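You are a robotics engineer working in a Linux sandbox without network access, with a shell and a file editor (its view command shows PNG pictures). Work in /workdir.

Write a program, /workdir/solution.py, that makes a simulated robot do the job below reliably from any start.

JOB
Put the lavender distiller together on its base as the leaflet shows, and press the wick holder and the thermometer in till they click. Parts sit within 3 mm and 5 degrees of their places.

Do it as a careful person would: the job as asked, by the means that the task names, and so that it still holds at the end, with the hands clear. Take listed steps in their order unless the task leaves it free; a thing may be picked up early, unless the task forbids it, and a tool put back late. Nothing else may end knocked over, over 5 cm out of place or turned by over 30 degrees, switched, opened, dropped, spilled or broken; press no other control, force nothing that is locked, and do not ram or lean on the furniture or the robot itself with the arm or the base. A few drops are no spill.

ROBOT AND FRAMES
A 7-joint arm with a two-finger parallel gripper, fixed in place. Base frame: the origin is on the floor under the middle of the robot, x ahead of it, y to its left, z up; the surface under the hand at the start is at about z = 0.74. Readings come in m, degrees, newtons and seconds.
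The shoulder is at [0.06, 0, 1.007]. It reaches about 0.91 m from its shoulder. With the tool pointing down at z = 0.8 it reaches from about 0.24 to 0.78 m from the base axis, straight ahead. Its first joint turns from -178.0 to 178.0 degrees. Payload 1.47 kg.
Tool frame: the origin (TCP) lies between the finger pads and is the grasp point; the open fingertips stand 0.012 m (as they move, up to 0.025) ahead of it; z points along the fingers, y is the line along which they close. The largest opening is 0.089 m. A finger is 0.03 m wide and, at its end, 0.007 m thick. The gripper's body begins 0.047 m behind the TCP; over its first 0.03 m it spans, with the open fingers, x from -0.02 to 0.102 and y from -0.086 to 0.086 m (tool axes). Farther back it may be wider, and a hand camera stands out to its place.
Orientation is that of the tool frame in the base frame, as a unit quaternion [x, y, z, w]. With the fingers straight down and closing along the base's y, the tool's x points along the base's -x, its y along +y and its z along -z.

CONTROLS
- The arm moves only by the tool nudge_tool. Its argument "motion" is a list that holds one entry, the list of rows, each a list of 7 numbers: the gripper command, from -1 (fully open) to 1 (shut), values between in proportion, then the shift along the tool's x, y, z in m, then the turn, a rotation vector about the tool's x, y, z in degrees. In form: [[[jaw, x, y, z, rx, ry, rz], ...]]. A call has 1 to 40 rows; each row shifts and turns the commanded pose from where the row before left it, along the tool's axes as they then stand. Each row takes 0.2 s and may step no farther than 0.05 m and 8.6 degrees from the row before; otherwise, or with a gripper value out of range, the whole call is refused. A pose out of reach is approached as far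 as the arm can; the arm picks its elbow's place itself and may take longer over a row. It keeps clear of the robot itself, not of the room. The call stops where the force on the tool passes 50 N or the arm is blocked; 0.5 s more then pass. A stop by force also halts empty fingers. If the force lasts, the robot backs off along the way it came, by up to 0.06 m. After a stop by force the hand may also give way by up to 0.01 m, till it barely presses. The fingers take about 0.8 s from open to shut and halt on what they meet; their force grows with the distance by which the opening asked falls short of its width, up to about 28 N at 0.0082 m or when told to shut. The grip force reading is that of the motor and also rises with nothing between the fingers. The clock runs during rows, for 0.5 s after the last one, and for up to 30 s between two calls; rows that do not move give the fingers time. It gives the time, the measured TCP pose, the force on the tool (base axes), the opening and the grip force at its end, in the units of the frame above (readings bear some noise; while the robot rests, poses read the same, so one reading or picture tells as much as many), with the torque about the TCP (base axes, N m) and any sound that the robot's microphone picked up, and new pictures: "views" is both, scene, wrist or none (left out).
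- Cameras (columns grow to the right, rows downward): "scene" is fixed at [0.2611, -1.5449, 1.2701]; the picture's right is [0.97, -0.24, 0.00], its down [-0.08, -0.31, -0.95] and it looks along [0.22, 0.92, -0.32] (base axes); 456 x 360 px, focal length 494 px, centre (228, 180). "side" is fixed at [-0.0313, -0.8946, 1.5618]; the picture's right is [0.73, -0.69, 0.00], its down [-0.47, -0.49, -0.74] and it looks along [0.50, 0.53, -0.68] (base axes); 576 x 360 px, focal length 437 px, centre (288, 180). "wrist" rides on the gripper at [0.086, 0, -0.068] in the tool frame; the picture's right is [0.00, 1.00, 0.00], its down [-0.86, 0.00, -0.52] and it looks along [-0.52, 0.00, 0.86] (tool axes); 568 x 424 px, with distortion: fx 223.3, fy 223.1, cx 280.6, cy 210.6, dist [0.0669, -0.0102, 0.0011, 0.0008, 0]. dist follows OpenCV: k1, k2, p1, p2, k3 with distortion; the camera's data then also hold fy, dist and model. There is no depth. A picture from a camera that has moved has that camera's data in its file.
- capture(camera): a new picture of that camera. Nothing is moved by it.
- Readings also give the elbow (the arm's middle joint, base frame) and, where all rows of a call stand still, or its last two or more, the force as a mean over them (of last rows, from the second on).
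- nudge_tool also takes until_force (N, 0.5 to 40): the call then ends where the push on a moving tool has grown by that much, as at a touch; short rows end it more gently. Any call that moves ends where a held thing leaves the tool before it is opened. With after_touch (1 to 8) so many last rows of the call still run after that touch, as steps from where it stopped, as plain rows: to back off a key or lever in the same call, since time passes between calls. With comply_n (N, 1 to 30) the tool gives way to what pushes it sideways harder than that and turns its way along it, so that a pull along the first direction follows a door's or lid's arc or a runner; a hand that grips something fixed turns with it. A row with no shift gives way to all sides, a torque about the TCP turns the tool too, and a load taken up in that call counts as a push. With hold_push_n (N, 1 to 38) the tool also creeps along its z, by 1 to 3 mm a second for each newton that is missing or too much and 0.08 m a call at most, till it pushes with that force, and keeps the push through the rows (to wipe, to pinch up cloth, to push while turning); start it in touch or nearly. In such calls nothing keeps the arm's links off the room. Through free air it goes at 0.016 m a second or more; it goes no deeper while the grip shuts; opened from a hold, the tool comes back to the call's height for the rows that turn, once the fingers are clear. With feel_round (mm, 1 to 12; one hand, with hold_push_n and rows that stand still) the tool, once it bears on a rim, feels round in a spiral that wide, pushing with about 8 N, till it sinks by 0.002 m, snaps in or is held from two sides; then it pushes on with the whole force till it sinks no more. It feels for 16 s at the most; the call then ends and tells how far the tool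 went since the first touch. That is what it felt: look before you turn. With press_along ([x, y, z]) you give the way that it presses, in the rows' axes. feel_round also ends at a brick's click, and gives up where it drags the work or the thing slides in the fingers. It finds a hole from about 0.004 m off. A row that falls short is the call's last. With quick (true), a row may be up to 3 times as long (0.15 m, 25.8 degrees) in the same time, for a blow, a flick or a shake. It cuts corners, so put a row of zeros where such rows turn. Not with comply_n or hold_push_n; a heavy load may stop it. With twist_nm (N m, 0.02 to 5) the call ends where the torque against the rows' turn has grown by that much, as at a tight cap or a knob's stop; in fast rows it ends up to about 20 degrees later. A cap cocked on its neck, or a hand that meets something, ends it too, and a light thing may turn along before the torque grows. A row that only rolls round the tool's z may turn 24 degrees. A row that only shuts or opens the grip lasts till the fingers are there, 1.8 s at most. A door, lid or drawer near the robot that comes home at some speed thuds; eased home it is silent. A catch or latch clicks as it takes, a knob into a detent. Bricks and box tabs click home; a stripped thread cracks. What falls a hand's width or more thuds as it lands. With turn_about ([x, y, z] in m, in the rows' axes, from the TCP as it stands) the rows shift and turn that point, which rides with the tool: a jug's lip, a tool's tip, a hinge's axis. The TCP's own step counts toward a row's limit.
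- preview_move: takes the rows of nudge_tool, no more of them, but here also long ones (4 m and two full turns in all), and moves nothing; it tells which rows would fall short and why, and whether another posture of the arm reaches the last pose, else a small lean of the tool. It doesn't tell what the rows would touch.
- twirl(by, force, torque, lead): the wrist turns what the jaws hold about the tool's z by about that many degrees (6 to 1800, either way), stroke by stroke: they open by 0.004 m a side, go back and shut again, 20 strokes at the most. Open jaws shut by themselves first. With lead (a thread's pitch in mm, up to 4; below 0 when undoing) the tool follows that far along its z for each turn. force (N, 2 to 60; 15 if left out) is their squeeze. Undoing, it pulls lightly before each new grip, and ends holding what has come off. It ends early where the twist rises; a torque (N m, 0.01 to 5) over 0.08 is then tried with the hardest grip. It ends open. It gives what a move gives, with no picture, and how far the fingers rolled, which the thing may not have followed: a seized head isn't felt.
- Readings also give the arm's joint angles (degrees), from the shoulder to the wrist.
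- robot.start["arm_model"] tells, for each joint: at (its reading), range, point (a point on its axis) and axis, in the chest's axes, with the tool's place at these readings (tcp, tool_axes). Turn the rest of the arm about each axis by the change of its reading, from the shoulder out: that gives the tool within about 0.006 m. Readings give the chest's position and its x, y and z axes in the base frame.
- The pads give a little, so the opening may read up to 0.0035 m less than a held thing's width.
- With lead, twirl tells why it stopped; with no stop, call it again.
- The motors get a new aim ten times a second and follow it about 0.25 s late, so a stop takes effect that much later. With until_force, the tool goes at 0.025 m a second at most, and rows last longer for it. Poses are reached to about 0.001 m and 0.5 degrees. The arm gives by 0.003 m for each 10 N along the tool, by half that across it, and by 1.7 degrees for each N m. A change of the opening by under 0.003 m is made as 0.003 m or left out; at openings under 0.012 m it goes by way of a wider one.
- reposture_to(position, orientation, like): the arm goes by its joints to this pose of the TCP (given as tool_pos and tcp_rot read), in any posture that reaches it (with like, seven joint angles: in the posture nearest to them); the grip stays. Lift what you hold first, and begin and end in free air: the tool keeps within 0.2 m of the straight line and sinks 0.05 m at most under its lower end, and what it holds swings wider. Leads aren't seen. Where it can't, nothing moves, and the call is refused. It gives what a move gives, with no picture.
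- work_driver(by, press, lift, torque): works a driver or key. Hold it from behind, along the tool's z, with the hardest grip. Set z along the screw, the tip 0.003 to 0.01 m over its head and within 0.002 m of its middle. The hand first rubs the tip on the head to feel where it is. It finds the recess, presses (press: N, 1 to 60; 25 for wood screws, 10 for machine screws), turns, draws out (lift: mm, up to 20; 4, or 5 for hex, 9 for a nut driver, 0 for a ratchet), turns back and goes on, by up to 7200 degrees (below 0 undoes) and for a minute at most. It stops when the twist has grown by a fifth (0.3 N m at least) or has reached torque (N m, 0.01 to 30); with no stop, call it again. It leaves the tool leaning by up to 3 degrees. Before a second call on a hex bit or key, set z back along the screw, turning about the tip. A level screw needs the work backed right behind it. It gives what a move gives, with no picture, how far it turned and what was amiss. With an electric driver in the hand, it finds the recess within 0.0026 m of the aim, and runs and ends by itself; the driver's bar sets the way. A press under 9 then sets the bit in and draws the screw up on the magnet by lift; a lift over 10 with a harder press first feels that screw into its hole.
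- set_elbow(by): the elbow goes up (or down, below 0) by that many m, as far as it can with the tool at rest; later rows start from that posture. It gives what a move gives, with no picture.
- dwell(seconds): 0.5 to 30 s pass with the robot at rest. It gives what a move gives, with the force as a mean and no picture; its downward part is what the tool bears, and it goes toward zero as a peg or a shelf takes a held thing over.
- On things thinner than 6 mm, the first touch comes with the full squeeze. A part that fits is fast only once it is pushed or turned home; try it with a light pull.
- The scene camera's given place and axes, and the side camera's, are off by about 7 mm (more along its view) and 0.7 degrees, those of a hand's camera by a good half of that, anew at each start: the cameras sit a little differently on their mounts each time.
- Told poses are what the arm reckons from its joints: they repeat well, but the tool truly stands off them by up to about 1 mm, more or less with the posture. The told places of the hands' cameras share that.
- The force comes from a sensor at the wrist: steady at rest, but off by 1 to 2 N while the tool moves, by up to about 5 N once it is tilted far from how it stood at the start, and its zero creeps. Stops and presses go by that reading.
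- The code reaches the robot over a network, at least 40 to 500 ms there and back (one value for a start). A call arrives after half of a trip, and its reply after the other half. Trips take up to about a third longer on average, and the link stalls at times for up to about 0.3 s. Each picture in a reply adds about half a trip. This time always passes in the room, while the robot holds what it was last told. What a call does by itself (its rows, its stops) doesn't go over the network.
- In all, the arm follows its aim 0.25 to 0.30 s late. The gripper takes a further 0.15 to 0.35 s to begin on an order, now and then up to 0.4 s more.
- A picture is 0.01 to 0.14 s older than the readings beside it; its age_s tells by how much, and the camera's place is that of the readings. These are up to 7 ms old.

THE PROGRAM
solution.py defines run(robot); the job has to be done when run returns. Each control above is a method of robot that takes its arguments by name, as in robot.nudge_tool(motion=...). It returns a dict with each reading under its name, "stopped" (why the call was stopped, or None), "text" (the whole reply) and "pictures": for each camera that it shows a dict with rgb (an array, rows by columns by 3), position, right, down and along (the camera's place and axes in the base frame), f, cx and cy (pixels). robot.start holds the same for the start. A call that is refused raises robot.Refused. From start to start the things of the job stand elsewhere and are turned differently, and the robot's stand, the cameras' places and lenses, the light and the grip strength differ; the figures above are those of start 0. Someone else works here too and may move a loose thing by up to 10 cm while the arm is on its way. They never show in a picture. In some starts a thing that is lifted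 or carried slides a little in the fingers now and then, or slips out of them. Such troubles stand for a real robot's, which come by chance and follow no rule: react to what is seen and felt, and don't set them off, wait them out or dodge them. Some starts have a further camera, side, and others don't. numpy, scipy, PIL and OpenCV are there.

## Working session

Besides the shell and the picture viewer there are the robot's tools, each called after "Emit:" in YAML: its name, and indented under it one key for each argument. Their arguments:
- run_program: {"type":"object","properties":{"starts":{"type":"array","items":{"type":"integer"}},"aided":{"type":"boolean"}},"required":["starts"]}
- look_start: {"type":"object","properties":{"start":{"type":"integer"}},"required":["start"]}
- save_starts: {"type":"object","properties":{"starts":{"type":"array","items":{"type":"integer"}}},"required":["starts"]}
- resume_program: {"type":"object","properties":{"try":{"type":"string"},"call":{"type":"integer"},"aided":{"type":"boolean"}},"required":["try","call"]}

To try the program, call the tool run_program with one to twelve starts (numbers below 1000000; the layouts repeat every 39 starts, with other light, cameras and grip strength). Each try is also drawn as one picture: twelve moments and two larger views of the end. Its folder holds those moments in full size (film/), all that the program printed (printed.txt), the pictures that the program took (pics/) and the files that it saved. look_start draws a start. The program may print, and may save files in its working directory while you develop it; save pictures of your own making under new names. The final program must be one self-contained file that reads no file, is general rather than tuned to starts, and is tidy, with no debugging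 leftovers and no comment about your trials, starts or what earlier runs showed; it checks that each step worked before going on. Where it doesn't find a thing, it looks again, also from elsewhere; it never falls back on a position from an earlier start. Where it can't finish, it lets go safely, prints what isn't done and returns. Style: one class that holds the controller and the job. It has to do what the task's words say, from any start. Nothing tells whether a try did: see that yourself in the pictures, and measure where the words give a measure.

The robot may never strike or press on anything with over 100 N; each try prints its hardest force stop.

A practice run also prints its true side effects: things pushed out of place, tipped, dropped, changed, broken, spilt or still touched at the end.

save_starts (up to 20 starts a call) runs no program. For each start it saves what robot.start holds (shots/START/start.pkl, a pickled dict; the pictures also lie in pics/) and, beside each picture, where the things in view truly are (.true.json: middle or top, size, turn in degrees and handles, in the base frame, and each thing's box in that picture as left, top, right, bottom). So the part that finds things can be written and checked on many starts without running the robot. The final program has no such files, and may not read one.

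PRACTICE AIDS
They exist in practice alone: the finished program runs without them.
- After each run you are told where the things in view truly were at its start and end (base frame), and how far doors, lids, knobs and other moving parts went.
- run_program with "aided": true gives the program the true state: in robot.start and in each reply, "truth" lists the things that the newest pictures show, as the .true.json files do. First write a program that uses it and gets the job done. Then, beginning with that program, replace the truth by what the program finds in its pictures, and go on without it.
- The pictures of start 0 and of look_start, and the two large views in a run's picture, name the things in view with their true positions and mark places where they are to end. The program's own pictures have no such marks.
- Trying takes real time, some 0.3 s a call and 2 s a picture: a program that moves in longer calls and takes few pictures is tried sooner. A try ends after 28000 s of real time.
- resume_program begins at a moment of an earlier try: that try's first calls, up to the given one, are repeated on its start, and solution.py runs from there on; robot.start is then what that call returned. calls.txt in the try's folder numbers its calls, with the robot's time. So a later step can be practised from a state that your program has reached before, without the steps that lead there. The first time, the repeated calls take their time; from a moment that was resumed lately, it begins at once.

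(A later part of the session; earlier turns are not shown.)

```bash
cd /workdir/dev; sed -n 310,360p p1_geo.py; cat p3_arm.py
```

```text
# ---------------------------------------------------------------- the hand (tool frame)

def tip(width):
    """How far the fingertips stand ahead of the TCP at an opening."""
    return np.sqrt(0.055 ** 2 - (width / 2 - 0.009) ** 2) - 0.030


def finger_boxes(inner, outer):
    """Boxes (low and high corner) that the fingers sweep between two openings."""
    front, back, y0, y1 = max(tip(inner), tip(outer)), min(tip(inner), tip(outer)), inner / 2, outer / 2
    right = np.array([[[-0.015, y0, back - 0.018], [0.015, y1 + 0.007, front]],
                      [[-0.015, y0, back - 0.040], [0.015, y1 + 0.012, front - 0.017]],
                      [[-0.016, y0 + 0.002, back - 0.074], [0.016, y1 + 0.036, front - 0.045]]])
    return np.concatenate([right, np.sort(right * [1, -1, 1], axis=1)])


def body_boxes(width):
    side = width / 2 + 0.042
    return np.array([[[-0.021, -side, -0.100], [0.021, side, -0.047]],
                     [[-0.042, -0.052, -0.290], [0.042, 0.052, -0.077]],
                     [[-0.061, -0.022, -0.137], [-0.035, 0.022, -0.095]],
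                     [[0.020, -0.025, -0.125], [0.104, 0.025, -0.047]]])


@lru_cache(None)
def hand_points(inner, outer):
    """Points on the hand while its fingers move between two openings."""
    boxes = [(box, 0.006) for box in finger_boxes(inner, outer)] + [(box, 0.012) for box in body_boxes(outer)]
    return np.vstack([skin(block('iron', *box / MM), spacing)[0] for box, spacing in boxes])


def corners(boxes):
    pick = np.array(np.meshgrid(*[(0, 1)] * 3)).reshape(3, -1).T
    return np.where(pick, boxes[:, None, 1], boxes[:, None, 0])


def box_gap(boxes, points):
    """Least signed distance between any of the boxes and any of the points near them."""
    points = points[((points > boxes[:, 0].min(0) - 0.003) & (points < boxes[:, 1].max(0) + 0.003)).all(1)]
    out = np.abs(points[:, None] - boxes.mean(1)) - (boxes[:, 1] - boxes[:, 0]) / 2
    return (norm(np.maximum(out, 0), axis=2) + np.minimum(out.max(2), 0)).min(initial=0.003)


# ---------------------------------------------------------------- pictures

def project(lens, points):
    """Pixels of points in the camera's frame; far outside the picture for points that it cannot show."""
    depth = np.maximum(points[..., 2], 1e-4)
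    x, y = np.clip(points[..., 0] / depth, -1.7, 1.7), np.clip(points[..., 1] / depth, -1.4, 1.4)
    k1, k2, p1, p2, k3 = lens.dist
    r = x * x + y * y


class Distiller:
    """Controls the robot and puts the distiller together."""

    def __init__(self, robot):
        self.robot, self.state = robot, dict(robot.start)
        model, chest = self.state['arm_model'], pose(self.state['chest position'], np.array(self.state['chest axes']).T)
        self.zero, self.limits = np.array(model['at']), np.array(model['range'])
        self.pivots, self.axes = apply(chest, np.array(model['point'])), unit(model['axis'] @ chest[:3, :3].T)
        self.flange = chest @ pose(model['tcp'], np.array(model['tool_axes']).T)
        self.lens, self.eye = make_lens(self.state['pictures']['wrist']), np.eye(4)
        self.mount = inv(self.tool) @ camera_pose(self.state['pictures']['wrist'])
        self.aim, self.opening, self.heard = self.tool, OPEN, ''
        self.at, self.missed, self.examined, self.done = {}, {}, set(), {}
        self.load, self.held, self.grasp, self.origin = None, None, None, None
        self.ground, self.table_tint = table_top(self.state['pictures'].values()), np.array([-0.2, -0.13, 5.1])
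        self.maps = height_maps(np.zeros((1, 3)), TABLE + 0.26)

    # ------------------------------------------------------------ the arm's model

    def forward(self, postures):
        """Tool poses, joint points and joint axes for rows of joint angles."""
        T, points, axes = np.tile(np.eye(4), (len(postures), 1, 1)), [], []
        for pivot, axis, angles in zip(self.pivots, self.axes, np.radians(postures - self.zero).T):
            points.append(T[:, :3, :3] @ pivot + T[:, :3, 3])
            axes.append(T[:, :3, :3] @ axis)
            R = Rotation.from_rotvec(np.outer(angles, axis)).as_matrix()
            T[:, :3, 3], T[:, :3, :3] = points[-1] - T[:, :3, :3] @ R @ pivot, T[:, :3, :3] @ R
        return T @ self.flange, np.stack(points, 1), np.stack(axes, 1)

    def inverse(self, tools, seeds=None):
        """Postures for tool poses, elbow up or near the seeds, and which of them the arm can take with ease."""
        if seeds is None:
            bearing = heading(tools[:, :3, 3] - 0.2 * tools[:, :3, 2] - self.pivots[0])
            q = np.tile([0.0, 10, 0, 90, 0, 80, 0], (len(tools), 1))
            q[:, 0], q[:, 6] = bearing, (bearing - heading(tools[:, :3, 1]) + 90) % 360 - 180
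        else:
            q = np.array(seeds, float)
        free, busy = [0, 1, 3, 4, 5, 6], np.arange(len(tools))
        for _ in range(24):
            T, points, axes = self.forward(q[busy])
            twist = Rotation.from_matrix(tools[busy, :3, :3] @ np.swapaxes(T[:, :3, :3], 1, 2)).as_rotvec()
            error = np.hstack([tools[busy, :3, 3] - T[:, :3, 3], 0.3 * twist])
            J = np.dstack([np.cross(axes, T[:, None, :3, 3] - points), 0.3 * axes])[:, free]
            change = np.degrees(np.linalg.solve(J @ np.swapaxes(J, 1, 2) + 1e-4 * np.eye(6), J @ error[..., None]))[..., 0]
            q[np.ix_(busy, free)] += change / np.maximum(np.abs(change).max(1, keepdims=True) / 25, 1)
            busy = busy[norm(error, axis=1) > 5e-4]
            if not len(busy):
                break
        if seeds is None:
            q = (q + 180) % 360 - 180
        good = ((q > self.limits[:, 0] + 10) & (q < self.limits[:, 1] - 10)).all(1) & (q[:, 3] > 46)
        good[busy] = False
        return q, good

    def arm_clear(self, postures):
        """Which postures keep forearm and wrist off the things, and the hand off the arm's own column."""
        tools, points, axes = self.forward(postures)
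        balls = points[:, 4, None] - np.linspace(0, 0.34, 8)[:, None] * axes[:, 4, None]
        hand = np.swapaxes(tools[:, :3, :3] @ corners(body_boxes(OPEN)).reshape(-1, 3).T + tools[:, :3, 3:], 1, 2)
        column = norm(np.concatenate([hand, balls[:, :1]], 1)[..., :2] - self.pivots[0, :2], axis=2).min(1)
        return (balls[..., 2] - 0.07 > self.maps.arm[cells(balls)]).all(1) & (column > 0.13)

    # ------------------------------------------------------------ moving

    @property
    def tool(self):
        return pose(self.state['tool_pos'], Rotation.from_quat(self.state['tcp_rot']).as_matrix())

    @property
    def posture(self):
        return np.array(self.state['joint angles'])

    def call(self, control, **arguments):
        """Runs a control and tells whether it ran to its end."""
        try:
            reply = getattr(self.robot, control)(**arguments)
        except self.robot.Refused as refusal:
            raise Trouble(f'{control} was refused: {refusal}') from refusal
        self.state.update(reply)
        self.heard += str(reply.get('heard', ''))
        if reply['stopped']:
            self.aim = self.tool
        if self.load and self.state['gripper_width'] < max(self.grasp.width - 0.008, 0.001):
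            name, self.load = self.load, None
            self.lose(name, self.tool[:3, 3])
            raise Trouble(f'the {name} slipped out of the fingers')
        return not reply['stopped']

    def glide(self, *legs, **options):
        """Moves the tool in straight legs, each a pose and a length of step. Tells whether nothing stopped it."""
        start, rows, jaw = self.aim, [], 1 - 2 * self.opening / OPEN
        for target, stride in legs:
            way, start, self.aim = inv(self.aim) @ target, self.aim, target
            spin = Rotation.from_matrix(way[:3, :3]).as_rotvec(degrees=True)
            n = min(int(max(norm(way[:3, 3]) / stride, norm(spin) / 5)) + 1, 40 // len(legs))
            shifts = Rotation.from_rotvec(np.outer(np.arange(n) / -n, spin), degrees=True).apply(way[:3, 3])
            rows += [[float(x) for x in (jaw, *shift / n, *spin / n)] for shift in shifts]
        if self.call('nudge_tool', motion=[rows], **options):
            return True
        line = unit((target - start)[:3, 3])
        on_line = shifted(target, line * ((self.tool - target)[:3, 3] @ line))
        if norm((on_line - self.tool)[:3]) < 0.02 and norm((on_line - self.tool)[:3, 3]) < 0.0015:
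            self.aim = on_line
        return False

    def set_fingers(self, opening):
        self.opening = min(opening, OPEN)
        self.glide((self.aim, 1))

    def carried(self):
        """Points on the hand and on what it holds, in the tool's frame."""
        hand = hand_points(*[round(self.grasp.width if self.load else self.opening, 3)] * 2)
        return np.vstack([hand, apply(self.held, cloud(self.load, 0.008))]) if self.load else hand

    def update_maps(self, without=None):
        things = [apply(T, cloud(name)) for name, T in self.at.items() if name != without]
        self.maps = height_maps(np.vstack([np.zeros((1, 3))] + things))

    def rise(self):
        """Goes straight up, as far as the arm can, until hand and load are above everything near them."""
        lift = depth_in(self.maps.loose, self.aim[None], self.carried()).max() + 0.012
        if lift > 0.008:
            self.glide((raised(self.aim, min(lift, 0.02)), 0.005), (raised(self.aim, lift), 0.02))

    def above(self, posture, lift):
        """A posture that holds the tool higher, drawn in toward the robot as far as that takes."""
        tool = self.forward(posture[None])[0][0]
        inward = polar(-1, heading(tool[:3, 3] - self.pivots[0]))
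        shifts = np.outer([0, 0.03, 0.06, 0.1, 0.15, 0.22], inward) + UP * lift
        q, good = self.inverse(shifted([tool] * len(shifts), shifts), [posture] * len(shifts))
        return q[good.argmax()] if good.any() else posture

    def route(self, end):
        """Postures that lead to the posture end without coming near anything, or None."""
        start, points = self.posture, self.carried()
        for first, last in sorted(product((0, 0.05, 0.11, 0.18, 0.26), repeat=2), key=sum):
            corners_ = [start, self.above(start, first), self.above(end, last), end]
            path = np.vstack([spaced(a, b, 2.0) for a, b in zip(corners_, corners_[1:])])
            depth = depth_in(self.maps.loose, self.forward(path)[0], points).max(1)
            if (depth <= max(depth[0], depth[-1], -0.005) + 0.003).all() and self.arm_clear(path).all():
                pieces = [np.linspace(a, b, 1 + int(np.ceil((np.abs(b - a) / STRIDES).max() - 0.02)))[1:]
                          for a, b in zip(corners_, corners_[1:])]
                return np.vstack(pieces)[:-1]
        return None

    def travel(self, target, posture):
        """Takes the tool through free air to a pose."""
        self.rise()
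        way = self.route(posture)
        if way is None:
            raise Trouble('there is no free way for the arm')
        for T, q in [*zip(self.forward(way)[0] if len(way) else [], way), (target, posture)]:
            if not self.call('reposture_to', position=T[:3, 3].tolist(), like=q.tolist(),
                             orientation=Rotation.from_matrix(T[:3, :3]).as_quat().tolist()):
                raise Trouble(f'the arm was stopped: {self.state["stopped"]}')
            self.aim = T

    # ------------------------------------------------------------ planning

    def stance(self, name, tools, width, play, load, margin=0.0003):
        """For tool poses at which a part is taken or left: cost (infinite if unfit), and pose and posture above."""
        hand = hand_points(width, width + play)
        cost, perches, postures = lean_cost(name, tools, width + play), tools.copy(), np.zeros((len(tools), 7))
        wrists = tools[:, :3, 3] - 0.247 * tools[:, :3, 2]
        k = np.flatnonzero((cost < np.inf) & (norm(wrists - self.pivots[0], axis=1) < 0.712))
        for points in (hand[::23], hand):
            k = k[depth_in(self.maps.tight, tools[k], points).max(1) < -margin]
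        fit = np.zeros(len(tools), bool)
        if len(k):
            lift = depth_in(self.maps.loose, tools[k], np.vstack([hand, load])).max(1)
            perches[k] = raised(tools[k], np.maximum(lift + 0.012, 0.03))
            low, fit[k] = self.inverse(tools[k])
            postures[k], good = self.inverse(perches[k], low)
            fit[k] &= good & self.arm_clear(low) & (np.abs(postures[k] - low).max(1) < 50)
            crowded = (depth_in(self.maps.near, tools[k], hand) > -0.004).sum(1)
            strain = (low[:, 6] / 200) ** 2 + (low[:, 4] / 130) ** 2 + np.exp((46 - postures[k, 3]) / 6)
            cost[k] += np.sqrt(crowded) / 15 + strain
        return np.where(fit, cost, np.inf), perches, postures

    def match(self, name, sources, targets, taking=TAKING):
        """The easiest way to take a part from one of the poses sources to one of the poses targets, or None."""
        period, best, least = 24 // SYMMETRY.get(name, 24), None, np.inf
        bounds = [g.cost + sum(lean_cost(name, poses[0] @ g.tools, g.width + LEAVING).min() for poses in (sources, targets))
                  for g in grasps(name)]
        for bound, grasp in sorted(zip(bounds, grasps(name)), key=lambda pair: pair[0]):
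            if bound >= least - (0.5 if best else 0):
                break
            own, ends = apply(inv(grasp.tools[0]), cloud(name, 0.008)), {}
            sides = [('take', sources, taking), ('leave', targets, LEAVING)]
            for side, poses, play in sorted(sides, key=lambda side: len(side[1])):
                tools = (poses[:, None] @ grasp.tools).reshape(-1, 4, 4)
                ends[side] = tools, *self.stance(name, tools, grasp.width, play, own)
                if ends[side][1].min() == np.inf:
                    break
            else:
                tools, costs, perches, postures = ends['take']
                onward = ends['leave'][1].reshape(-1, period).min(0)
                total = grasp.cost + (costs.reshape(-1, period) + onward).ravel()
                k = total.argmin()
                if total[k] < least:
                    least = total[k]
                    best = SimpleNamespace(grasp=grasp, source=sources[k // 24], hold=grasp.tools[k % 24],
                                           perch=perches[k], posture=postures[k], targets=targets, opening=grasp.width + taking,
                                           sources=sources[total.reshape(-1, 24).min(1) < least + 4])
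        return best

    def spots(self, name, rest, turns, shun=None):
        """Poses for a part in the given rest on free patches of the table, well away from the point shun."""
        points = np.array([polar(r, a, TABLE) for r in np.arange(0.3, 0.64, 0.02) for a in range(-120, 121, 3)])
        points += self.pivots[0] * [1, 1, 0]
        usable = (clearance(~self.ground)[cells(points, 5)] > 8) & (shun is None or norm(points - shun, axis=1) > 0.22)
        room, chosen = clearance(self.maps.tight > TABLE + 0.002)[cells(points)] * CELL * usable, []
        needed = 0.035 + norm(apply(rest, cloud(name))[:, :2], axis=1).max()
        for k in np.argsort(-room):
            if room[k] > needed and len(chosen) < 24 and all(norm(points[k] - p) > 0.055 for p in chosen):
                chosen.append(points[k])
        if not chosen:
            raise Trouble('there is no free patch on the table')
        return np.array([pose(p) @ turn('z', 360 * k / turns) @ rest for p in chosen for k in range(turns)])

    def sturdy(self, name, move):
        """Those of a move's sources from which it also works if the part lies turned a little."""
        own, costs = apply(inv(move.hold), cloud(name, 0.008)), 0
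        for swing in np.radians((-7, 7)):
            tools = np.vstack([swung(T, T[:3, 3], 0, UP * swing) @ move.grasp.tools for T in move.sources])
            costs = costs + self.stance(name, tools, move.grasp.width, TAKING, own)[0].reshape(-1, 24).min(1)
        return move.sources[costs <= costs.min() + 3]

    def stages(self, name, tilt):
        """Sets of poses that bring a part with some tilt nearer to its place, the best first."""
        yield self.goal(name)[None]
        for rest in rests(name):
            upright = rest[2, 2] > 0.99
            if angle(rest[:3, 2], UP) < tilt - 30 and (name not in TOP_HEAVY if upright else tilt > 100):
                yield self.spots(name, rest, 1 if upright else 12)
        if name == 'swan neck' and tilt > 30 and 'cradle' in self.at:
            yield raised(self.at['cradle'], IN_HOLDER[name])[None]

    def plan(self, name, shun=None):
        """The next move for a part: toward its place, else to a free patch from which it can go on, else None.

        With shun, the part is only to be moved away from that point.
        """
        self.update_maps(without=name)
        here, move = self.at[name][None], None
        tilt = angle(here[0, :3, 2], UP)
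        stages, rest = list(self.stages(name, tilt)), grounded(name, here[0])
        for targets, play in product(stages if shun is None else (), (TAKING, SNUG)):
            move = move or self.match(name, here, targets, play)
        for targets in stages if tilt > 30 or name not in TOP_HEAVY else ():
            later = None if move else self.match(name, self.spots(name, rest, 12, shun), targets)
            for sources, play in product((self.sturdy(name, later), later.sources) if later else (), (TAKING, SNUG)):
                move = move or self.match(name, here, sources, play)
        if move:
            move.final = move.targets is stages[0]
        return move

    def goal(self, name):
        """Where a part belongs, given how the parts that take it stand."""
        T, guides = self.at['base'] @ STEPS[name].place, STEPS[name].guides
        pairs = np.array([(apply(self.at[on], at), apply(T, own)) for on, at, own in guides if on in self.at])
        if len(pairs) == 2:
            theirs, ours = heading(pairs[1] - pairs[0])
            T = swung(T, T[:3, 3], 0, UP * np.radians(theirs - ours))
        return shifted(T, (pairs[:, 0] - pairs[:, 1]).mean(0) * [1, 1, 0]) if len(pairs) else T
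```

```bash
cd /workdir/dev; cat p6_do.py
```

```text
    # ------------------------------------------------------------ taking and leaving parts

    def headroom(self, name, tool):
        """How far a tool pose has to be raised for the fingers to be clear over a part."""
        return apply(self.at[name], cloud(name))[:, 2].max() + 0.008 - apply(tool, self.carried())[:, 2].min()

    def sight(self, name, move, views):
        """Adds a look at a part that is to be taken to some views, and gives the tool's pose in the part's frame."""
        views.append(self.look())
        self.watch(views[-1])
        if name in TINY and len(views) > 1:
            self.identify(name, views)
        if not self.refine(name, views[-1:], 1 if len(views) > 1 else 3):
            self.lose(name, self.at[name][:3, 3])
            raise Trouble(f'the {name} is not where it was')
        planned = move.source @ move.hold
        hold = min(move.grasp.tools, key=lambda T: norm((self.at[name] @ T - planned)[:3, :3]))
        error = (self.at[name] @ hold - planned)[:3]
        if norm(error[:, 3]) > 0.006 or norm(error[:, :3]) > 0.3:
            raise Trouble(f'the {name} stands otherwise than it seemed')
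        return hold

    def pick(self, name, move):
        """Takes a part and lifts it clear."""
        self.update_maps()
        self.rise()
        self.set_fingers(move.opening)
        self.travel(move.perch, move.posture)
        views = []
        hold = self.sight(name, move, views)
        entry = gate(name, self.at[name] @ hold)
        over = self.headroom(name, entry)
        if not self.glide((raised(entry, over), 0.02), until_force=6):
            raise Trouble(f'the hand met something on its way to the {name}')
        hold = self.sight(name, move, views)
        target = self.at[name] @ hold
        entry = gate(name, target)
        self.glide((raised(entry, over), 0.02), (raised(entry, 0.003), 0.003), (target, 0.002), until_force=3.5)
        if norm((self.tool - target)[:3, 3]) > 0.003:
            self.examined.discard(name)
            raise Trouble(f'the fingers came down on the {name}')
        self.set_fingers(0)
        self.note('width', name, self.state['gripper_width'], move.grasp.width)
        if not -0.0045 < self.state['gripper_width'] - move.grasp.width < 0.002:
            self.set_fingers(move.opening)
            self.examined.discard(name)
            raise Trouble(f'the fingers missed the {name}')
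        self.origin = self.at.pop(name)
        error = inv(self.tool) @ self.origin @ hold
        self.load, self.grasp = name, move.grasp
        self.held = pose(error[:3, 3] * [1, 0, 1]) @ turn('y', np.degrees(error[0, 2])) @ inv(hold)
        self.update_maps()
        self.rise()
        if self.check_load(self.look()) > max(0.003, self.grasp.depth - 0.005):
            raise Trouble(f'the {name} is about to slide out of the fingers')

    def berth(self, targets):
        """The easiest of the poses targets, or of their like, to take the load to, and the pose and posture above it."""
        name = self.load
        goals = (targets[:, None] @ SPINS[::24 // SYMMETRY.get(name, 24)]).reshape(-1, 4, 4)
        for margin in (0.0003, -0.003, -0.008):
            costs, perches, postures = self.stance(name, goals @ inv(self.held), self.grasp.width, LEAVING,
                                                   apply(self.held, cloud(name, 0.008)), margin)
            k = (costs + np.abs(postures - self.posture).max(1) / 400).argmin()
            if costs[k] < np.inf:
                return goals[k], perches[k], postures[k]
        raise Trouble(f'the {name} cannot be set down as it is held')

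    def lower(self, target, entry):
        """Lowers the tool to a pose, softly for the last stretch entry. Gives the height at which it was stopped."""
        height = self.aim[2, 3] - target[2, 3]
        legs = (raised(target, height), 0.01), (raised(target, min(height, entry + 0.004)), 0.02)
        return self.sink(target) if self.glide(*legs, until_force=5) else self.tool[2, 3] - target[2, 3]

    def sink(self, target):
        """Goes down to a pose, and farther if need be, until something bears the load. Gives the height over the pose."""
        for depth in (0.004, 0.014):
            legs = (raised(target, self.aim[2, 3] - target[2, 3]), 0.002), (raised(target, -depth), 0.0015)
            if not self.glide(*legs, until_force=3.5):
                self.note('sink', self.load, (self.tool - target)[:3, 3], self.state['ft_force'], self.state['moment'])
                return self.tool[2, 3] - target[2, 3]
        raise Trouble('nothing is there to bear the part')

    def insert(self, name, goal):
        """Lowers the load into its place, feeling round for the opening where it catches."""
        target, step = goal @ inv(self.held), STEPS[name]
        rim, self.heard = step.rims[0], ''
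        height = self.lower(target, step.rims[-1])
        for k, offset in enumerate(FEELING):
            if step.click and height < rim + 0.001:
                self.press((10,))
                height = self.tool[2, 3] - target[2, 3]
            if height < (rim - 0.003 if step.click else min(rim - 0.0018, 0.008) if k > 6 else min(rim / 2, 0.0035)):
                return
            self.glide((raised(self.aim, height - (self.aim - target)[2, 3] + 0.002), 0.005))
            if k % 7 == 0:
                self.check_load(self.look())
                target = goal @ inv(self.held)
            height = self.sink(shifted(target, offset))
        raise Trouble(f'the {name} does not go in')

    def press(self, forces):
        """Pushes down, harder and harder, until a click is heard, and tells whether it was.

        The rows lean the way in which the joints give under the push, so that the tool stays over its spot.
        """
        start, posture = self.aim, self.posture
        (tool,), (points,), (axes,) = self.forward(posture[None])
        levers = np.cross(axes, tool[:3, 3] - points)[:, 2]
        for force in forces:
            if not self.clicked:
                half = 0.005 + 0.0002 * force
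                way = self.forward((posture - np.degrees(levers * half / (levers @ levers)))[None])[0][0] @ inv(tool)
                self.glide((raised(way @ start, -half), 0.0012), until_force=force)
                start = raised(start, (self.tool - start)[2, 3])
                self.note('press', self.load, force, (self.tool - start)[:3, 3], self.heard, self.tool[2, 3], self.state['ft_force'])
                self.glide((start, 0.004))
        return self.clicked

    @property
    def clicked(self):
        return 'snap' in self.heard or 'click' in self.heard

    def press_home(self, name):
        """Presses a part that sits in its opening with the fingertips."""
        click = STEPS[name].click
        slope, face = self.aim[2, 0], apply(self.at[name], UP * click.face)
        edge = np.array([-0.014 * np.sign(slope) * (abs(slope) > 0.05), 0, tip(click.gap)])
        target = shifted(self.aim, face - apply(self.aim, edge))
        over = raised(target, apply(self.at[name], cloud(name))[:, 2].max() - face[2] + 0.008)
        self.opening = click.gap
        self.glide((raised(self.aim, max((over - self.aim)[2, 3], 0)), 0.006))
        self.glide((over, 0.006), until_force=5)
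        if abs(self.sink(target) - 0.003) < 0.0065:
            self.press((26, 35))

    def release(self, goal):
        """Opens the fingers and draws them off the part, upward. Gives a view of what they left."""
        name, self.load = self.load, None
        self.at[name] = shifted(goal, (self.tool @ self.held - goal)[:3, 3] * [1, 1, 0])
        self.set_fingers(self.grasp.width + (TAKING if name == 'swan neck' else LEAVING))
        away = gate(name, self.aim)
        self.glide((away, 0.006), (raised(away, max(self.headroom(name, away), 0)), 0.006))
        self.update_maps()
        return self.look()

    def step_back(self):
        """Takes the hand up and gives a view from there."""
        self.rise()
        return self.look()

    def approach(self, targets):
        """Carries the load over the easiest of the poses targets. Gives that pose and a view from there."""
        goal, perch, posture = self.berth(targets)
        self.travel(perch, posture)
        view = self.look()
        self.check_load(view)
        return goal, view

    def set_down(self, targets):
        """Leaves the load at one of the poses targets, off its place."""
        name = self.load
        goal, _ = self.approach(targets)
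        self.lower(goal @ inv(self.held), 0.012 if name in IN_HOLDER else 0.004)
        views = [self.release(goal), self.step_back()]
        if not (self.identify(name, views) if name in SMALL else self.refine(name, views, 2)):
            self.lose(name, goal[:3, 3])

    def install(self, name):
        """Leaves the load at its place in the distiller."""
        planned, step = self.goal(name), STEPS[name]
        goal, view = self.approach(planned[None])
        if not (self.refine('base', [view], 0.6) or self.refine('base', [view], 3)):
            self.lose('base', self.at['base'][:3, 3])
            raise Trouble('the base is not where it was')
        for on in {guide[0] for guide in step.guides} - {'base'}:
            self.refine(on, [view], 0.6)
        goal = self.goal(name) @ inv(planned) @ goal
        self.insert(name, goal)
        if step.click:
            self.press(step.click.pushes)
        views = [self.release(goal)]
        for _ in range(3 if step.click else 0):
            if not self.clicked:
                self.press_home(name)
        views.append(self.step_back())
        self.note('placed', name, goal, *self.fit(name, self.at[name], views, (2, 2, 3, 3, 3, 1), None, (5, 4, 3, 2, 2)))
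        if not (self.refine(name, views, 1.5) or self.refine(name, self.circle(goal[:3, 3], 0.24), 3)):
            self.lose(name, goal[:3, 3])
        if name not in self.at or not self.in_place(name):
            raise Trouble(f'the {name} did not stay in its place')
        if step.click and not self.clicked:
            raise Lost(f'the {name} does not click')
        self.done[name] = inv(self.at['base']) @ self.at[name]

    def in_place(self, name):
        """Whether a part stands where it belongs, as far as the pictures can tell."""
        T, goal = self.at[name], self.goal(name)
        off = apply(T - goal, middle(name))
        period = 360 / SYMMETRY.get(name, 360)
        turned = abs((heading(T[:3, 0]) - heading(goal[:3, 0]) + period / 2) % period - period / 2)
        return norm(off[:2]) < 0.0035 and abs(off[2]) < 0.003 and max(angle(T[:3, 2], goal[:3, 2]), turned) < 5

    def examine(self, name):
        """Looks at a part from three sides, to learn how it rests."""
        self.update_maps()
        if not self.identify(name, self.circle(apply(self.at[name], middle(name)), 0.2)):
            self.lose(name, self.at[name][:3, 3])
            raise Trouble(f'the {name} is not where it seemed to be')
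        self.examined.add(name)

    # ------------------------------------------------------------ the job

    def on_base(self):
        """The loose parts that lie on the base or reach over it."""
        board = SHAPES['base'][0].points[1, :2]
        return [name for name in STEPS if name in self.at and name not in self.done
                and (np.abs(apply(inv(self.at['base']) @ self.at[name], cloud(name))[:, :2]) < board - 0.004).all(1).any()]

    def in_the_way(self, name):
        """The nearest of the loose parts that keep the hand from a part."""
        others = [other for other in STEPS if other in self.at and other not in (name, *self.done, *IN_HOLDER)]
        others.sort(key=lambda other: norm((self.at[other] - self.at[name])[:2, 3]) - extent(other))
        known = self.at
        try:
            for count in range(1, min(len(others), 3) + 1):
                self.at = {other: T for other, T in known.items() if other not in others[:count]}
                if self.plan(name):
                    return others[count - 1]
        finally:
            self.at = known
        return None

    def next_move(self, name):
        """The part to move next on the way to mounting the named one, and how."""
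        for other in self.on_base():
            move = other != name and self.plan(other, shun=self.at['base'][:3, 3])
            if move:
                return other, move
        part, move = name, self.plan(name)
        if not move:
            part = self.in_the_way(name)
            move = part and self.plan(part, shun=self.at[name][:3, 3])
        if not move:
            self.lose(name, self.at[name][:3, 3])
            raise Trouble(f'the {name} cannot be taken as it seems to lie')
        return part, move

    def advance(self, name):
        """Does the next thing that brings a part toward its place."""
        if self.load:
            self.set_down(self.origin[None])
        if self.missed or name not in self.at:
            self.find(name)
        if self.in_place(name) and (self.clicked or not STEPS[name].click):
            self.done[name] = inv(self.at['base']) @ self.at[name]
            return
        if name not in self.examined:
            self.examine(name)
        part, move = self.next_move(name)
        self.note('plan', part, move)
        self.pick(part, move)
        if move.final:
            self.install(part)
        else:
            self.set_down(move.targets)

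    def mount_part(self, name):
        for _ in range(14):
            try:
                self.advance(name)
            except Trouble as trouble:
                print(f'{name}: {trouble}')
            if name in self.done:
                return
        raise Lost(f'the {name} could not be mounted')

    def retire(self):
        """Puts down what is still held and takes the hand clear of everything."""
        try:
            if self.load:
                self.set_down(self.origin[None])
        except Trouble as trouble:
            print(trouble)
        if self.load:
            goal = self.tool @ self.held
            self.glide((raised(self.aim, TABLE - goal[2, 3] - 0.02), 0.02), until_force=4)
            self.release(self.tool @ self.held)
        self.rise()
        self.glide((raised(self.aim, 0.03), 0.02))

    def run(self):
        try:
            self.survey()
            for name in STEPS:
                self.mount_part(name)
        except (Trouble, Lost) as trouble:
            print(trouble)
        try:
            self.retire()
        except Trouble as trouble:
            print(trouble)
        left = [name for name in STEPS if name not in self.done]
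        print('Not done: ' + ', '.join(left) if left else 'The distiller is assembled.')


def run(robot):
    Distiller(robot).run()
```

```bash
cd /workdir/dev; cat p4_see.py p5_find.py
```

```text
    # ------------------------------------------------------------ seeing

    def look(self):
        """Takes a picture with the hand's camera."""
        self.call('capture', camera='wrist')
        picture, width = self.state['pictures']['wrist'], self.state['gripper_width']
        told = camera_pose(picture)
        fingers = apply(inv(told @ self.eye) @ self.tool, corners(finger_boxes(width, width)))
        usable, tint = ~cover(self.lens, fingers, 3) & (self.lens.rays[..., 1] < 0.74), tints(picture['rgb'])
        usable[:3] = usable[:, :3] = usable[:, -3:] = False
        if np.count_nonzero(greenish(tint)) > 5000:
            self.table_tint = np.median(tint[greenish(tint)], axis=0)
        belief = beliefs(np.float32(tint - self.table_tint))
        return SimpleNamespace(picture=picture, told=told, tool=self.tool, usable=usable,
                               belief=belief, ground=belief[:, :2].max(1), telling=usable.ravel(),
                               image=cv2.GaussianBlur(np.sqrt(picture['rgb'].astype(np.float32) + 4), (0, 0), 0.6),
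                               load={self.load: self.tool @ self.held} if self.load else {})

    def in_front(self, name, view, rays):
        """How far along the rays of a view the first known thing other than the named one is met."""
        origin, first = (view.told @ self.eye)[:3, 3], np.full(len(rays), np.inf)
        for other, T in {**self.at, **view.load}.items():
            if other != name:
                near = norm(np.cross(unit(rays), apply(T, middle(other)) - origin), axis=1) < extent(other)
                if near.any():
                    first[near] = np.minimum(first[near], cast(SHAPES[other], T, origin, rays[near])[0])
        return first

    def visible_outline(self, name, T, view):
        """Points and tangents, in a thing's frame, of the edges that a view should show of it."""
        camera, pieces = view.told @ self.eye, []
        distance = norm(apply(T, middle(name)) - camera[:3, 3])
        for solid in SHAPES[name]:
            if distance < solid.sharp:
                eye = apply(inv(T @ solid.frame), camera[:3, 3])
                points, tangents, normals = outline(solid, eye, 2.5 * distance / self.lens.f[0])
                R = solid.frame[:3, :3]
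                pieces.append((apply(solid.frame, points), tangents @ R.T, normals @ R.T))
        points, tangents, normals = [np.vstack(column) for column in zip(*pieces)]
        rays = apply(T, points + 0.0004 * normals) - camera[:3, 3]
        seen = np.flatnonzero(view.usable[pixel_index(self.lens, project(self.lens, rays @ camera[:3, :3]))])
        first = np.minimum(cast(SHAPES[name], T, camera[:3, 3], rays[seen])[0], self.in_front(name, view, rays[seen]))
        return points[seen[first > 0.999]], tangents[seen[first > 0.999]]

    def fit(self, name, start, views, spread, frame=None, reaches=(6, 4, 3, 2, 2), calibrate=False):
        """Fits a thing's outline to the edges in some views. Gives its pose and the share of the outline found.

        spread tells how far it may be off, in mm and degrees, along and about the axes of frame.
        """
        frame = pose(apply(start, middle(name))) if frame is None else frame
        pivot, axes = frame[:3, 3], frame[:3, :3]
        spread = np.r_[spread, np.repeat([4, 0.6] if calibrate else [1e-4, 1e-4], 3)]
        spread = np.r_[spread * np.tile(np.repeat([MM, np.pi / 180], 3), 2), [0.0003] * 3 * len(views)]
        x, T = np.zeros(len(spread)), start
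        if calibrate:
            x[6:12] = *self.eye[:3, 3], *Rotation.from_matrix(self.eye[:3, :3]).as_rotvec()
        for round_, reach in enumerate(reaches):
            if round_ % 2 == 0:
                outlines = [self.visible_outline(name, T, view) for view in views]
            normal, pull, found = np.diag(spread ** -2), -x / spread ** 2, []
            for k, (view, (points, tangents)) in enumerate(zip(views, outlines)):
                if len(points) < 5:
                    continue
                camera = shifted(view.told @ self.eye, x[12 + 3 * k:15 + 3 * k])
                world, R = apply(T, points), camera[:3, :3]
                local = apply(inv(camera), world)
                pixels = project(self.lens, local)
                slopes = (project(self.lens, local[:, None] + 1e-5 * np.eye(3)) - pixels[:, None]) / 1e-5
                across = unit(np.einsum('ni,nij->nj', tangents @ T[:3, :3].T @ R, slopes))[:, ::-1] * [1, -1]
                offset, weight = find_edges(view.image, pixels, across, reach)
                slope = np.einsum('nij,nj->ni', slopes, across)
                J = np.zeros((len(points), len(x)))
                J[:, :12] = np.hstack([slope @ R.T @ axes, np.cross(world - pivot, slope @ R.T) @ axes,
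                                       -slope, -np.cross(local, slope)])
                J[:, 12 + 3 * k:15 + 3 * k] = -slope @ R.T
                found.append(weight * np.exp(-offset ** 2 / 1.5))
                weight = weight / (1 + (offset / (0.3 * reach)) ** 2)
                normal, pull = normal + J.T @ (J * weight[:, None]), pull + J.T @ (weight * offset)
            x += np.linalg.solve(normal, pull)
            T = swung(start, pivot, axes @ x[:3], axes @ x[3:6])
            if calibrate:
                self.eye = pose(x[6:9], Rotation.from_rotvec(x[9:12]).as_matrix())
        return T, np.concatenate(found).mean() if found else 0.0

    def vantage(self, point, distance, bearing, lean):
        """A tool pose and posture from which the camera looks at a point, or None. At bearing 0 it is on the far side."""
        tool = turn('z', heading(point - self.pivots[0]) + bearing) @ turn('y', -lean) @ turn('z', 180) @ DOWN
        camera = tool @ self.mount
        tool[:3, 3] = point - distance * unit(camera[:3, 2] - 0.15 * camera[:3, 1]) - camera[:3, 3]
        tool = raised(tool, max(depth_in(self.maps.loose, tool[None], self.carried()).max() + 0.012, 0))
        postures, good = self.inverse(tool[None])
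        return (tool, postures[0]) if good[0] and self.arm_clear(postures)[0] else None

    def views_of(self, point, choices, count):
        """Up to count views of a point, from those of the choices of distance, bearing and lean that work out."""
        views = []
        for choice in choices:
            place = self.vantage(point, *choice) if len(views) < count else None
            if place and self.route(place[1]) is not None:
                self.travel(*place)
                views.append(self.look())
        return views

    def calibrate(self, survey):
        """Finds how the camera truly sits on the hand, from views of the base from several sides."""
        self.update_maps()
        point, views = apply(self.at['base'], middle('base')), []
        for bearings in ((-110, -80, -50), (0, -20, 20), (110, 80, 50), (155, -155, 130, -130)):
            views += self.views_of(point, product((0.24, 0.3), bearings, (10, -10, 25, -25, 40, -40)), 1)
        views += self.views_of(point, product((0.22, 0.28), (0, 30, -30), (45, 35)), 1)
        self.align(survey + views)
        for name in list(self.at):
            self.refine(name, survey + views, 2)

    def align(self, views):
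        """Fits the base and the camera's place on the hand together."""
        self.at['base'] = self.fit('base', self.at['base'], views, (6, 6, 1, 0.05, 0.05, 3),
                                   reaches=(7, 6, 5, 4, 3, 2, 2), calibrate=True)[0]

    def settle(self, name, T, views, loose):
        """Fits a thing that rests about at T, off by about loose mm, to the views that show it largest."""
        frame, swing = pose(apply(T, middle(name))), np.degrees(loose * MM / extent(name))
        spin = 8 * loose if name == 'worm' else 0.01
        if abs(T[2, 2]) < 0.9:
            frame, spread = frame @ turn('z', heading(T[:3, 2])), (loose, loose, 0.5, spin, 2, swing)
        else:
            spread = (loose, loose, 0.4, 0.3, 0.3, swing if name in SYMMETRY else spin)
        sizes = np.array([self.size_in(name, T, view) for view in views])
        views = [views[k] for k in np.argsort(-sizes)[:5] if sizes[k] > 0]
        reaches = (7, 5, 3, 2, 2) if loose > 1.5 else (3, 2, 2)
        starts = T @ SPINS[::4] if name == 'worm' and loose > 1.5 else [T]
        return max((self.fit(name, start, views, spread, frame, reaches) for start in starts), key=lambda f: f[1])

    def size_in(self, name, T, view):
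        """The share of a thing that lies in a view's picture, over its distance."""
        local = apply(inv(view.told @ self.eye) @ T, samples(name)[0])
        return view.usable[pixel_index(self.lens, project(self.lens, local))].mean() / norm(local.mean(0))

    def refine(self, name, views, loose):
        """Corrects where a thing stands, and tells whether it is there."""
        T, quality = self.settle(name, self.at[name], views, loose)
        self.note('refine', name, self.at[name], T, quality, self.evidence(name, T, views)[1])
        present = quality > (0.48 if name == 'base' else 0.31) and self.evidence(name, T, views)[1] > -0.8
        if present:
            self.at[name] = T
        return present

    def check_load(self, view):
        """Measures how the load sits between the fingers, where it may have slid down or swung. Gives the slide."""
        name, start, closing = self.load, view.tool @ self.held, view.tool[:3, 1]
        level, pads = unit(np.cross(closing, UP)), apply(view.tool, UP * (tip(self.grasp.width) - self.grasp.depth / 2))
        frame = pose(pads, np.column_stack([level, closing, np.cross(level, closing)]))

        def slide(T):
            return apply(T @ inv(start), pads) - pads

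        def likeliest(drops, swings, axis, spread, reaches):
            starts = [swung(start, pads, -frame[:3, 2] * drop * MM, axis * np.radians(swing))
                      for drop, swing in product(drops, swings if axis.any() else [0])]
            fits = [self.fit(name, moved, [view], spread, frame, reaches) for moved in starts]
            return max(((T, share - 12 * max(norm(slide(T)) - 0.002, 0)) for T, share in fits), key=lambda f: f[1])

        if name in ('stand', 'bucket'):
            spread, axis = (1.5, 0.7, 1.5, 1, 1, 4), frame[:3, 2]
        elif name == 'swan neck':
            spread, axis = (2, 0.4, 2, 2, 3, 1.5), closing
        else:
            hangs = start[2, 2] > 0.97 and name != 'worm'
            spread, axis = (0.4, 0.2, 1.5, 0.3, 0.6 if hangs else 3, 0.4), closing * (not hangs)
        T, quality = self.fit(name, start, [view], np.minimum(spread, (0.4, 0.2, 0.6, 0.3, 0.4, 1)), frame, (3, 2, 2))
        slid, better = likeliest((-1, 2) if quality > 0.6 else range(-1, 15, 3), (0, -4, 4), axis, spread,
                                 (6, 4, 3, 2, 2) if spread[0] > 1 else (4, 3, 2, 2))
        self.note('load', name, self.held, inv(view.tool) @ T, quality, inv(view.tool) @ slid, better, self.grasp)
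        if better > max(quality + (0.03 if spread[0] > 1 else 0.1), 0.38):
            T, quality = slid, better
        if quality < 0.52 and name not in SMALL:
            slid, better = likeliest((0, 4, 8), np.arange(-45, 46, 2.5), closing,
                                     np.maximum(spread, (1, 0, 1.5, 0, 2, 0)), (5, 3, 2, 2))
            self.note('swung', name, T, slid, quality, better)
            T = slid if better > quality + 0.1 else T
        self.held, view.load = inv(view.tool) @ T, {name: T}
        return slide(T) @ view.tool[:3, 2]

    # ------------------------------------------------------------ finding things

    def paint(self, name, T, view, most=np.inf):
        """Pixels that a thing covers in a view (flat indices, thinned to about most), their materials and weight."""
        camera = view.told @ self.eye
        pixels = np.flatnonzero(cover(self.lens, [apply(inv(camera) @ T, cloud(name, 0.008))], 2) & view.usable)
        weight = int(len(pixels) / most) + 1
        pixels = np.random.default_rng(0).permutation(pixels)[::weight]
        stuff = cast(SHAPES[name], T, camera[:3, 3], self.lens.rays.reshape(-1, 3)[pixels] @ camera[:3, :3].T)[1]
        return pixels[stuff > 0], stuff[stuff > 0], weight

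    def explain(self, view, name, T):
        """Takes a known thing out of a view's evidence. Bare wood and slate stay, as a ground for other things."""
        pixels, stuff, _ = self.paint(name, T, view)
        painted = np.zeros(view.usable.shape, int)
        painted.flat[pixels] = stuff
        view.telling &= ~grown(painted > MATERIALS.index('slate'), 8 if name == 'leaflet' else 2).ravel()
        for material in (MATERIALS.index('wood'), MATERIALS.index('slate')):
            pixels = grown(painted == material, 2).ravel()
            view.ground[pixels] = np.maximum(view.ground[pixels], view.belief[pixels, material])

    def sift(self, view, known, size):
        """Marks the pixels of a view that can tell of things up to a size, other than the known ones."""
        camera = view.told @ self.eye
        rays = self.lens.rays @ camera[:3, :3].T
        on_table = self.ground[cells(camera[:3, 3] + rays * (TABLE - camera[2, 3]) / np.minimum(rays[..., 2:], -1e-3), 5)]
        view.telling, view.ground = (view.usable & on_table).ravel(), view.belief[:, 0].copy()
        for name, T in {**known, **view.load}.items():
            self.explain(view, name, T)
        radius = 1.2 * size * self.lens.f[0] / (camera[2, 3] - TABLE)
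        cores = clearance(view.ground.reshape(on_table.shape) > -1) > radius
        view.telling &= (clearance(cores) > radius + 3).ravel()

    def evidence(self, name, T, views):
        """How much the colours in some views speak for a thing at T: in all, and for each of its pixels."""
        total, count = 0.0, 0
        for view in views:
            if self.size_in(name, T, view) > 0:
                pixels, stuff, weight = self.paint(name, T, view, 1000)
                total += weight * (view.belief[pixels, stuff] - view.ground[pixels]) @ view.telling[pixels]
                count += weight * view.telling[pixels].sum()
        return total, total / (count + 30)

    def volume(self, views, area):
        """A grid over some cells of the table, with what the sifted views tell of each material at each point."""
        low, high = (np.argwhere(area).min(0) - 5) * 5 * CELL + CORNER, (np.argwhere(area).max(0) + 5) * 5 * CELL + CORNER
        ticks = [np.arange(*axis, dtype='f4') for axis in zip([*low, TABLE + 0.004], [*high, TABLE + 0.135], VOXEL)]
        points = np.stack(np.meshgrid(*ticks, indexing='ij'), -1)
        total, weights = np.zeros((*points.shape[:3], len(MATERIALS)), 'f4'), 3
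        for view in views:
            local = apply(np.float32(inv(view.told @ self.eye)), points)
            pixels = np.ravel_multi_index(pixel_index(self.lens, project(self.lens, local)), view.usable.shape)
            weight = view.telling[pixels] / (np.einsum('...i,...i', local, local) + 0.02)
            total += (view.belief - view.ground[:, None])[pixels] * weight[..., None]
            weights = weights + weight
        total /= weights[..., None]
        feet = points[:, :, 0] - UP * 0.004
        if 'base' in self.at:
            board = SHAPES['base'][0].points[1]
            feet[(np.abs(apply(inv(self.at['base']), feet)) < board).all(2), 2] += board[2]
        i, j = np.nonzero(grown(total[:, :, :4].max((2, 3)) > 0.3, 12) & area[cells(feet, 5)])
        seeds = np.ravel_multi_index((i, j, np.where(feet[i, j, 2] > TABLE + 0.008, 2, 0), 0 * i), total.shape)
        return SimpleNamespace(values=total.ravel(), strides=np.array(total.strides[:3]) // 4, seeds=seeds, feet=feet[i, j])

    @staticmethod
    def guesses(name, volume):
        """Poses of a thing at the few places where it fits a volume best, in every way in which it can rest."""
        (points, stuff), tables, places = samples(name), [], []
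        for group in stances(name) if len(volume.seeds) else ():
            best, which = np.full(len(volume.seeds), -np.inf), np.zeros(len(volume.seeds), int)
            for k, T in enumerate(group):
                offsets = np.int64(np.floor(apply(T, points) / VOXEL + [0.5, 0.5, 0.01])) @ volume.strides + stuff
                rough = volume.values.take(volume.seeds[:, None] + offsets[:16], mode='clip').mean(1)
                kept = np.flatnonzero(rough > 0)
                score = volume.values.take(volume.seeds[kept, None] + offsets, mode='clip').mean(1)
                which[kept[score > best[kept]]], best[kept] = k, np.maximum(best[kept], score)
            tables.append((group, best, which))
        overall = np.max([best for _, best, _ in tables] or [[0]], 0)
        while overall.max() > 0.2 and len(places) < 4:
            places.append(norm(volume.feet - volume.feet[overall.argmax()], axis=1) < max(0.03, 0.8 * extent(name)))
            overall[places[-1]] = 0
        for place, (group, best, which) in product(places, tables):
            k = np.where(place, best, 0).argmax()
            if place[k] and best[k] > 0:
                yield pose(volume.feet[k]) @ group[which[k]]

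    def search(self, names, views, area):
        """Looks for things on some cells of the table. Those that explain most of the views are accepted first."""
        names = [name for name in names if name not in self.at]
        if not (names and views and area.any()):
            return
        for view in views:
            self.sift(view, self.at, max(map(extent, names)))
        volume, queue = self.volume(views, area), []
        for name in names:
            queue += [(self.evidence(name, T, views)[0], name, T, None) for T in self.guesses(name, volume)]
        while queue:
            queue.sort(key=lambda entry: entry[0])
            promised, name, T, quality = queue.pop()
            least = 0.3 if name in TINY else 1.0
            if name in self.at or self.evidence(name, T, views)[1] < least / 2:
                continue
            if quality is None:
                T, quality = self.settle(name, T, views, 4)
            total, each = self.evidence(name, T, views)
            merit = total * min(quality + 0.25, 1) * (1 if T[2, 2] > 0.9 else 0.85)
            self.note('guess', name, T, total, each, quality, merit)
            if each < least or quality < 0.15:
                continue
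            if merit < 0.999 * promised:
                queue.append((merit, name, T, quality))
            else:
                self.at[name] = T
                self.note('found', name, T, total, each, quality, merit)
                for view in views:
                    self.explain(view, name, T)
        if any(name in self.at for name in names):
            self.search(names, views, area)

    def centred(self, name, T, views):
        """Slides a pose over the table to where the colours speak most for it."""
        for stride in (0.006, 0.003):
            T = max([T, *[shifted(T, polar(stride, a)) for a in range(0, 360, 60)]],
                    key=lambda moved: self.evidence(name, moved, views)[0])
        return T

    def identify(self, name, views):
        """Settles how a part rests, by trying every way. Tells whether it is there at all."""
        T, bulk, fits = self.at[name], cloud(name).mean(0), []
        foot = pose([*apply(T, bulk)[:2], apply(T, cloud(name))[:, 2].min()]) @ turn('z', heading(T[:3, 2]))
        others = [foot @ turn('z', a) @ shifted(rest, apply(rest, bulk) * [-1, -1, 0])
                  for rest in rests(name) if name not in SYMMETRY
                  for a in range(0, 360, 360 if abs(rest[2, 2]) > 0.99 else 24 if name in SMALL else 180)]
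        for start in [T, *[self.centred(name, other, views) for other in others]]:
            fitted, quality = self.settle(name, start, views, 3)
            fits.append((quality + 0.1 * self.evidence(name, fitted, views)[1] + 0.04 * (start is T), fitted))
        self.note('identify', name, fits)
        self.at[name] = max(fits, key=lambda f: f[0])[1]
        return self.refine(name, views, 1.5)

    def sweep(self, distance, offset):
        """Views of the whole table, from two rings around the robot."""
        views, margin = [], clearance(self.ground)
        for radius, lean, bearings in ((0.42, 12, range(-120, 121, 30)), (0.70, 35, range(135, -136, -30))):
            for bearing in bearings:
                point, beyond = [polar(r, bearing + offset, TABLE) + self.pivots[0] * [1, 1, 0]
                                 for r in (radius, max(radius, 0.55))]
                if margin[cells(beyond, 5)] < 6 or not self.ground.any():
                    views += self.views_of(point, [(distance, 0, lean), (distance, 0, lean + 12)], 1)
        return views

    def circle(self, point, distance):
        """Three views of a point: one from above and one from either side."""
        views = []
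        for bearings, leans in (((0, 30, -30), (25, 35, 45, 10)), ((70, 40, 100), (-5, 10, 45, -25)),
                                ((-70, -40, -100), (-5, 10, 45, -25))):
            views += self.views_of(point, [(distance, bearing, lean) for lean in leans for bearing in bearings], 1)
        return views

    def search_all(self, views, area):
        for names in (FIXTURES, [name for name in STEPS if name not in SMALL], STEPS):
            self.search([name for name in names if name != self.load], views, area)

    def survey(self):
        """Finds the table and all that stands on it, and calibrates the camera."""
        views = []
        for distance, offset in ((0.48, 0), (0.52, 15)):
            if 'base' not in self.at:
                views += self.sweep(distance, offset)
                self.ground = table_top([view.picture for view in views])
                self.search(FIXTURES, views, self.ground)
        if 'base' not in self.at:
            raise Lost('the base is nowhere to be seen')
        self.align(views)
        self.search_all(views, self.ground)
        self.calibrate(views)
        self.examined = {name for name, T in self.at.items() if T[2, 2] > 0.9 and name not in (*TINY, 'funnel')}

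    def lose(self, name, point):
        self.at.pop(name, None)
        self.examined.discard(name)
        self.missed[name] = np.array([*point[:2], TABLE])

    def watch(self, view):
        """Checks in a view that the loose things around still stand where they did."""
        for name, T in list(self.at.items()):
            if name not in self.done and self.size_in(name, T, view) > 2.2 and self.evidence(name, T, [view])[1] < -1.2:
                self.note('gone', name, self.evidence(name, T, [view])[1])
                self.lose(name, T[:3, 3])
        if self.missed:
            raise Trouble(f'the {" and the ".join(self.missed)} moved')

    def find(self, wanted):
        """Looks for things near where they were missed; for the wanted one and the base, all over the table."""
        self.update_maps()
        self.rise()
        self.set_fingers(OPEN)
        base_moved = 'base' not in self.at
        while self.missed:
            name, point = self.missed.popitem()
            if name not in self.at:
                around = np.zeros_like(self.ground)
                around[cells(point, 5)] = True
                views = self.circle(point, 0.45 if name == 'base' else 0.3)
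                self.search_all(views, self.ground & (clearance(around) < 25))
                self.update_maps()
        for name, (distance, offset) in product(('base', wanted), ((0.44, 15), (0.36, 0))):
            if name not in self.at:
                self.search_all(self.sweep(distance, offset), self.ground)
                self.update_maps()
        if 'base' not in self.at:
            raise Lost('the base is nowhere to be seen')
        if base_moved:
            self.refine('base', self.circle(apply(self.at['base'], middle('base')), 0.36), 2)
            self.at.update({name: self.at['base'] @ T for name, T in self.done.items()})
        if wanted not in self.at:
            self.search_place(wanted)

    def search_place(self, name):
        """Looks for a part in its own place, or caught on a rim above that."""
        goal = self.goal(name)
        views = self.circle(apply(goal, middle(name)), 0.24)
        starts = raised([goal] * (len(STEPS[name].rims) + 1), [0, *STEPS[name].rims])
        T, quality = max((self.settle(name, start, views, 4) for start in starts), key=lambda f: f[1])
        if quality < 0.42 or self.evidence(name, T, views)[1] < 0.5:
            raise Lost(f'the {name} is nowhere to be seen')
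        self.at[name] = T
        self.examined.add(name)
```

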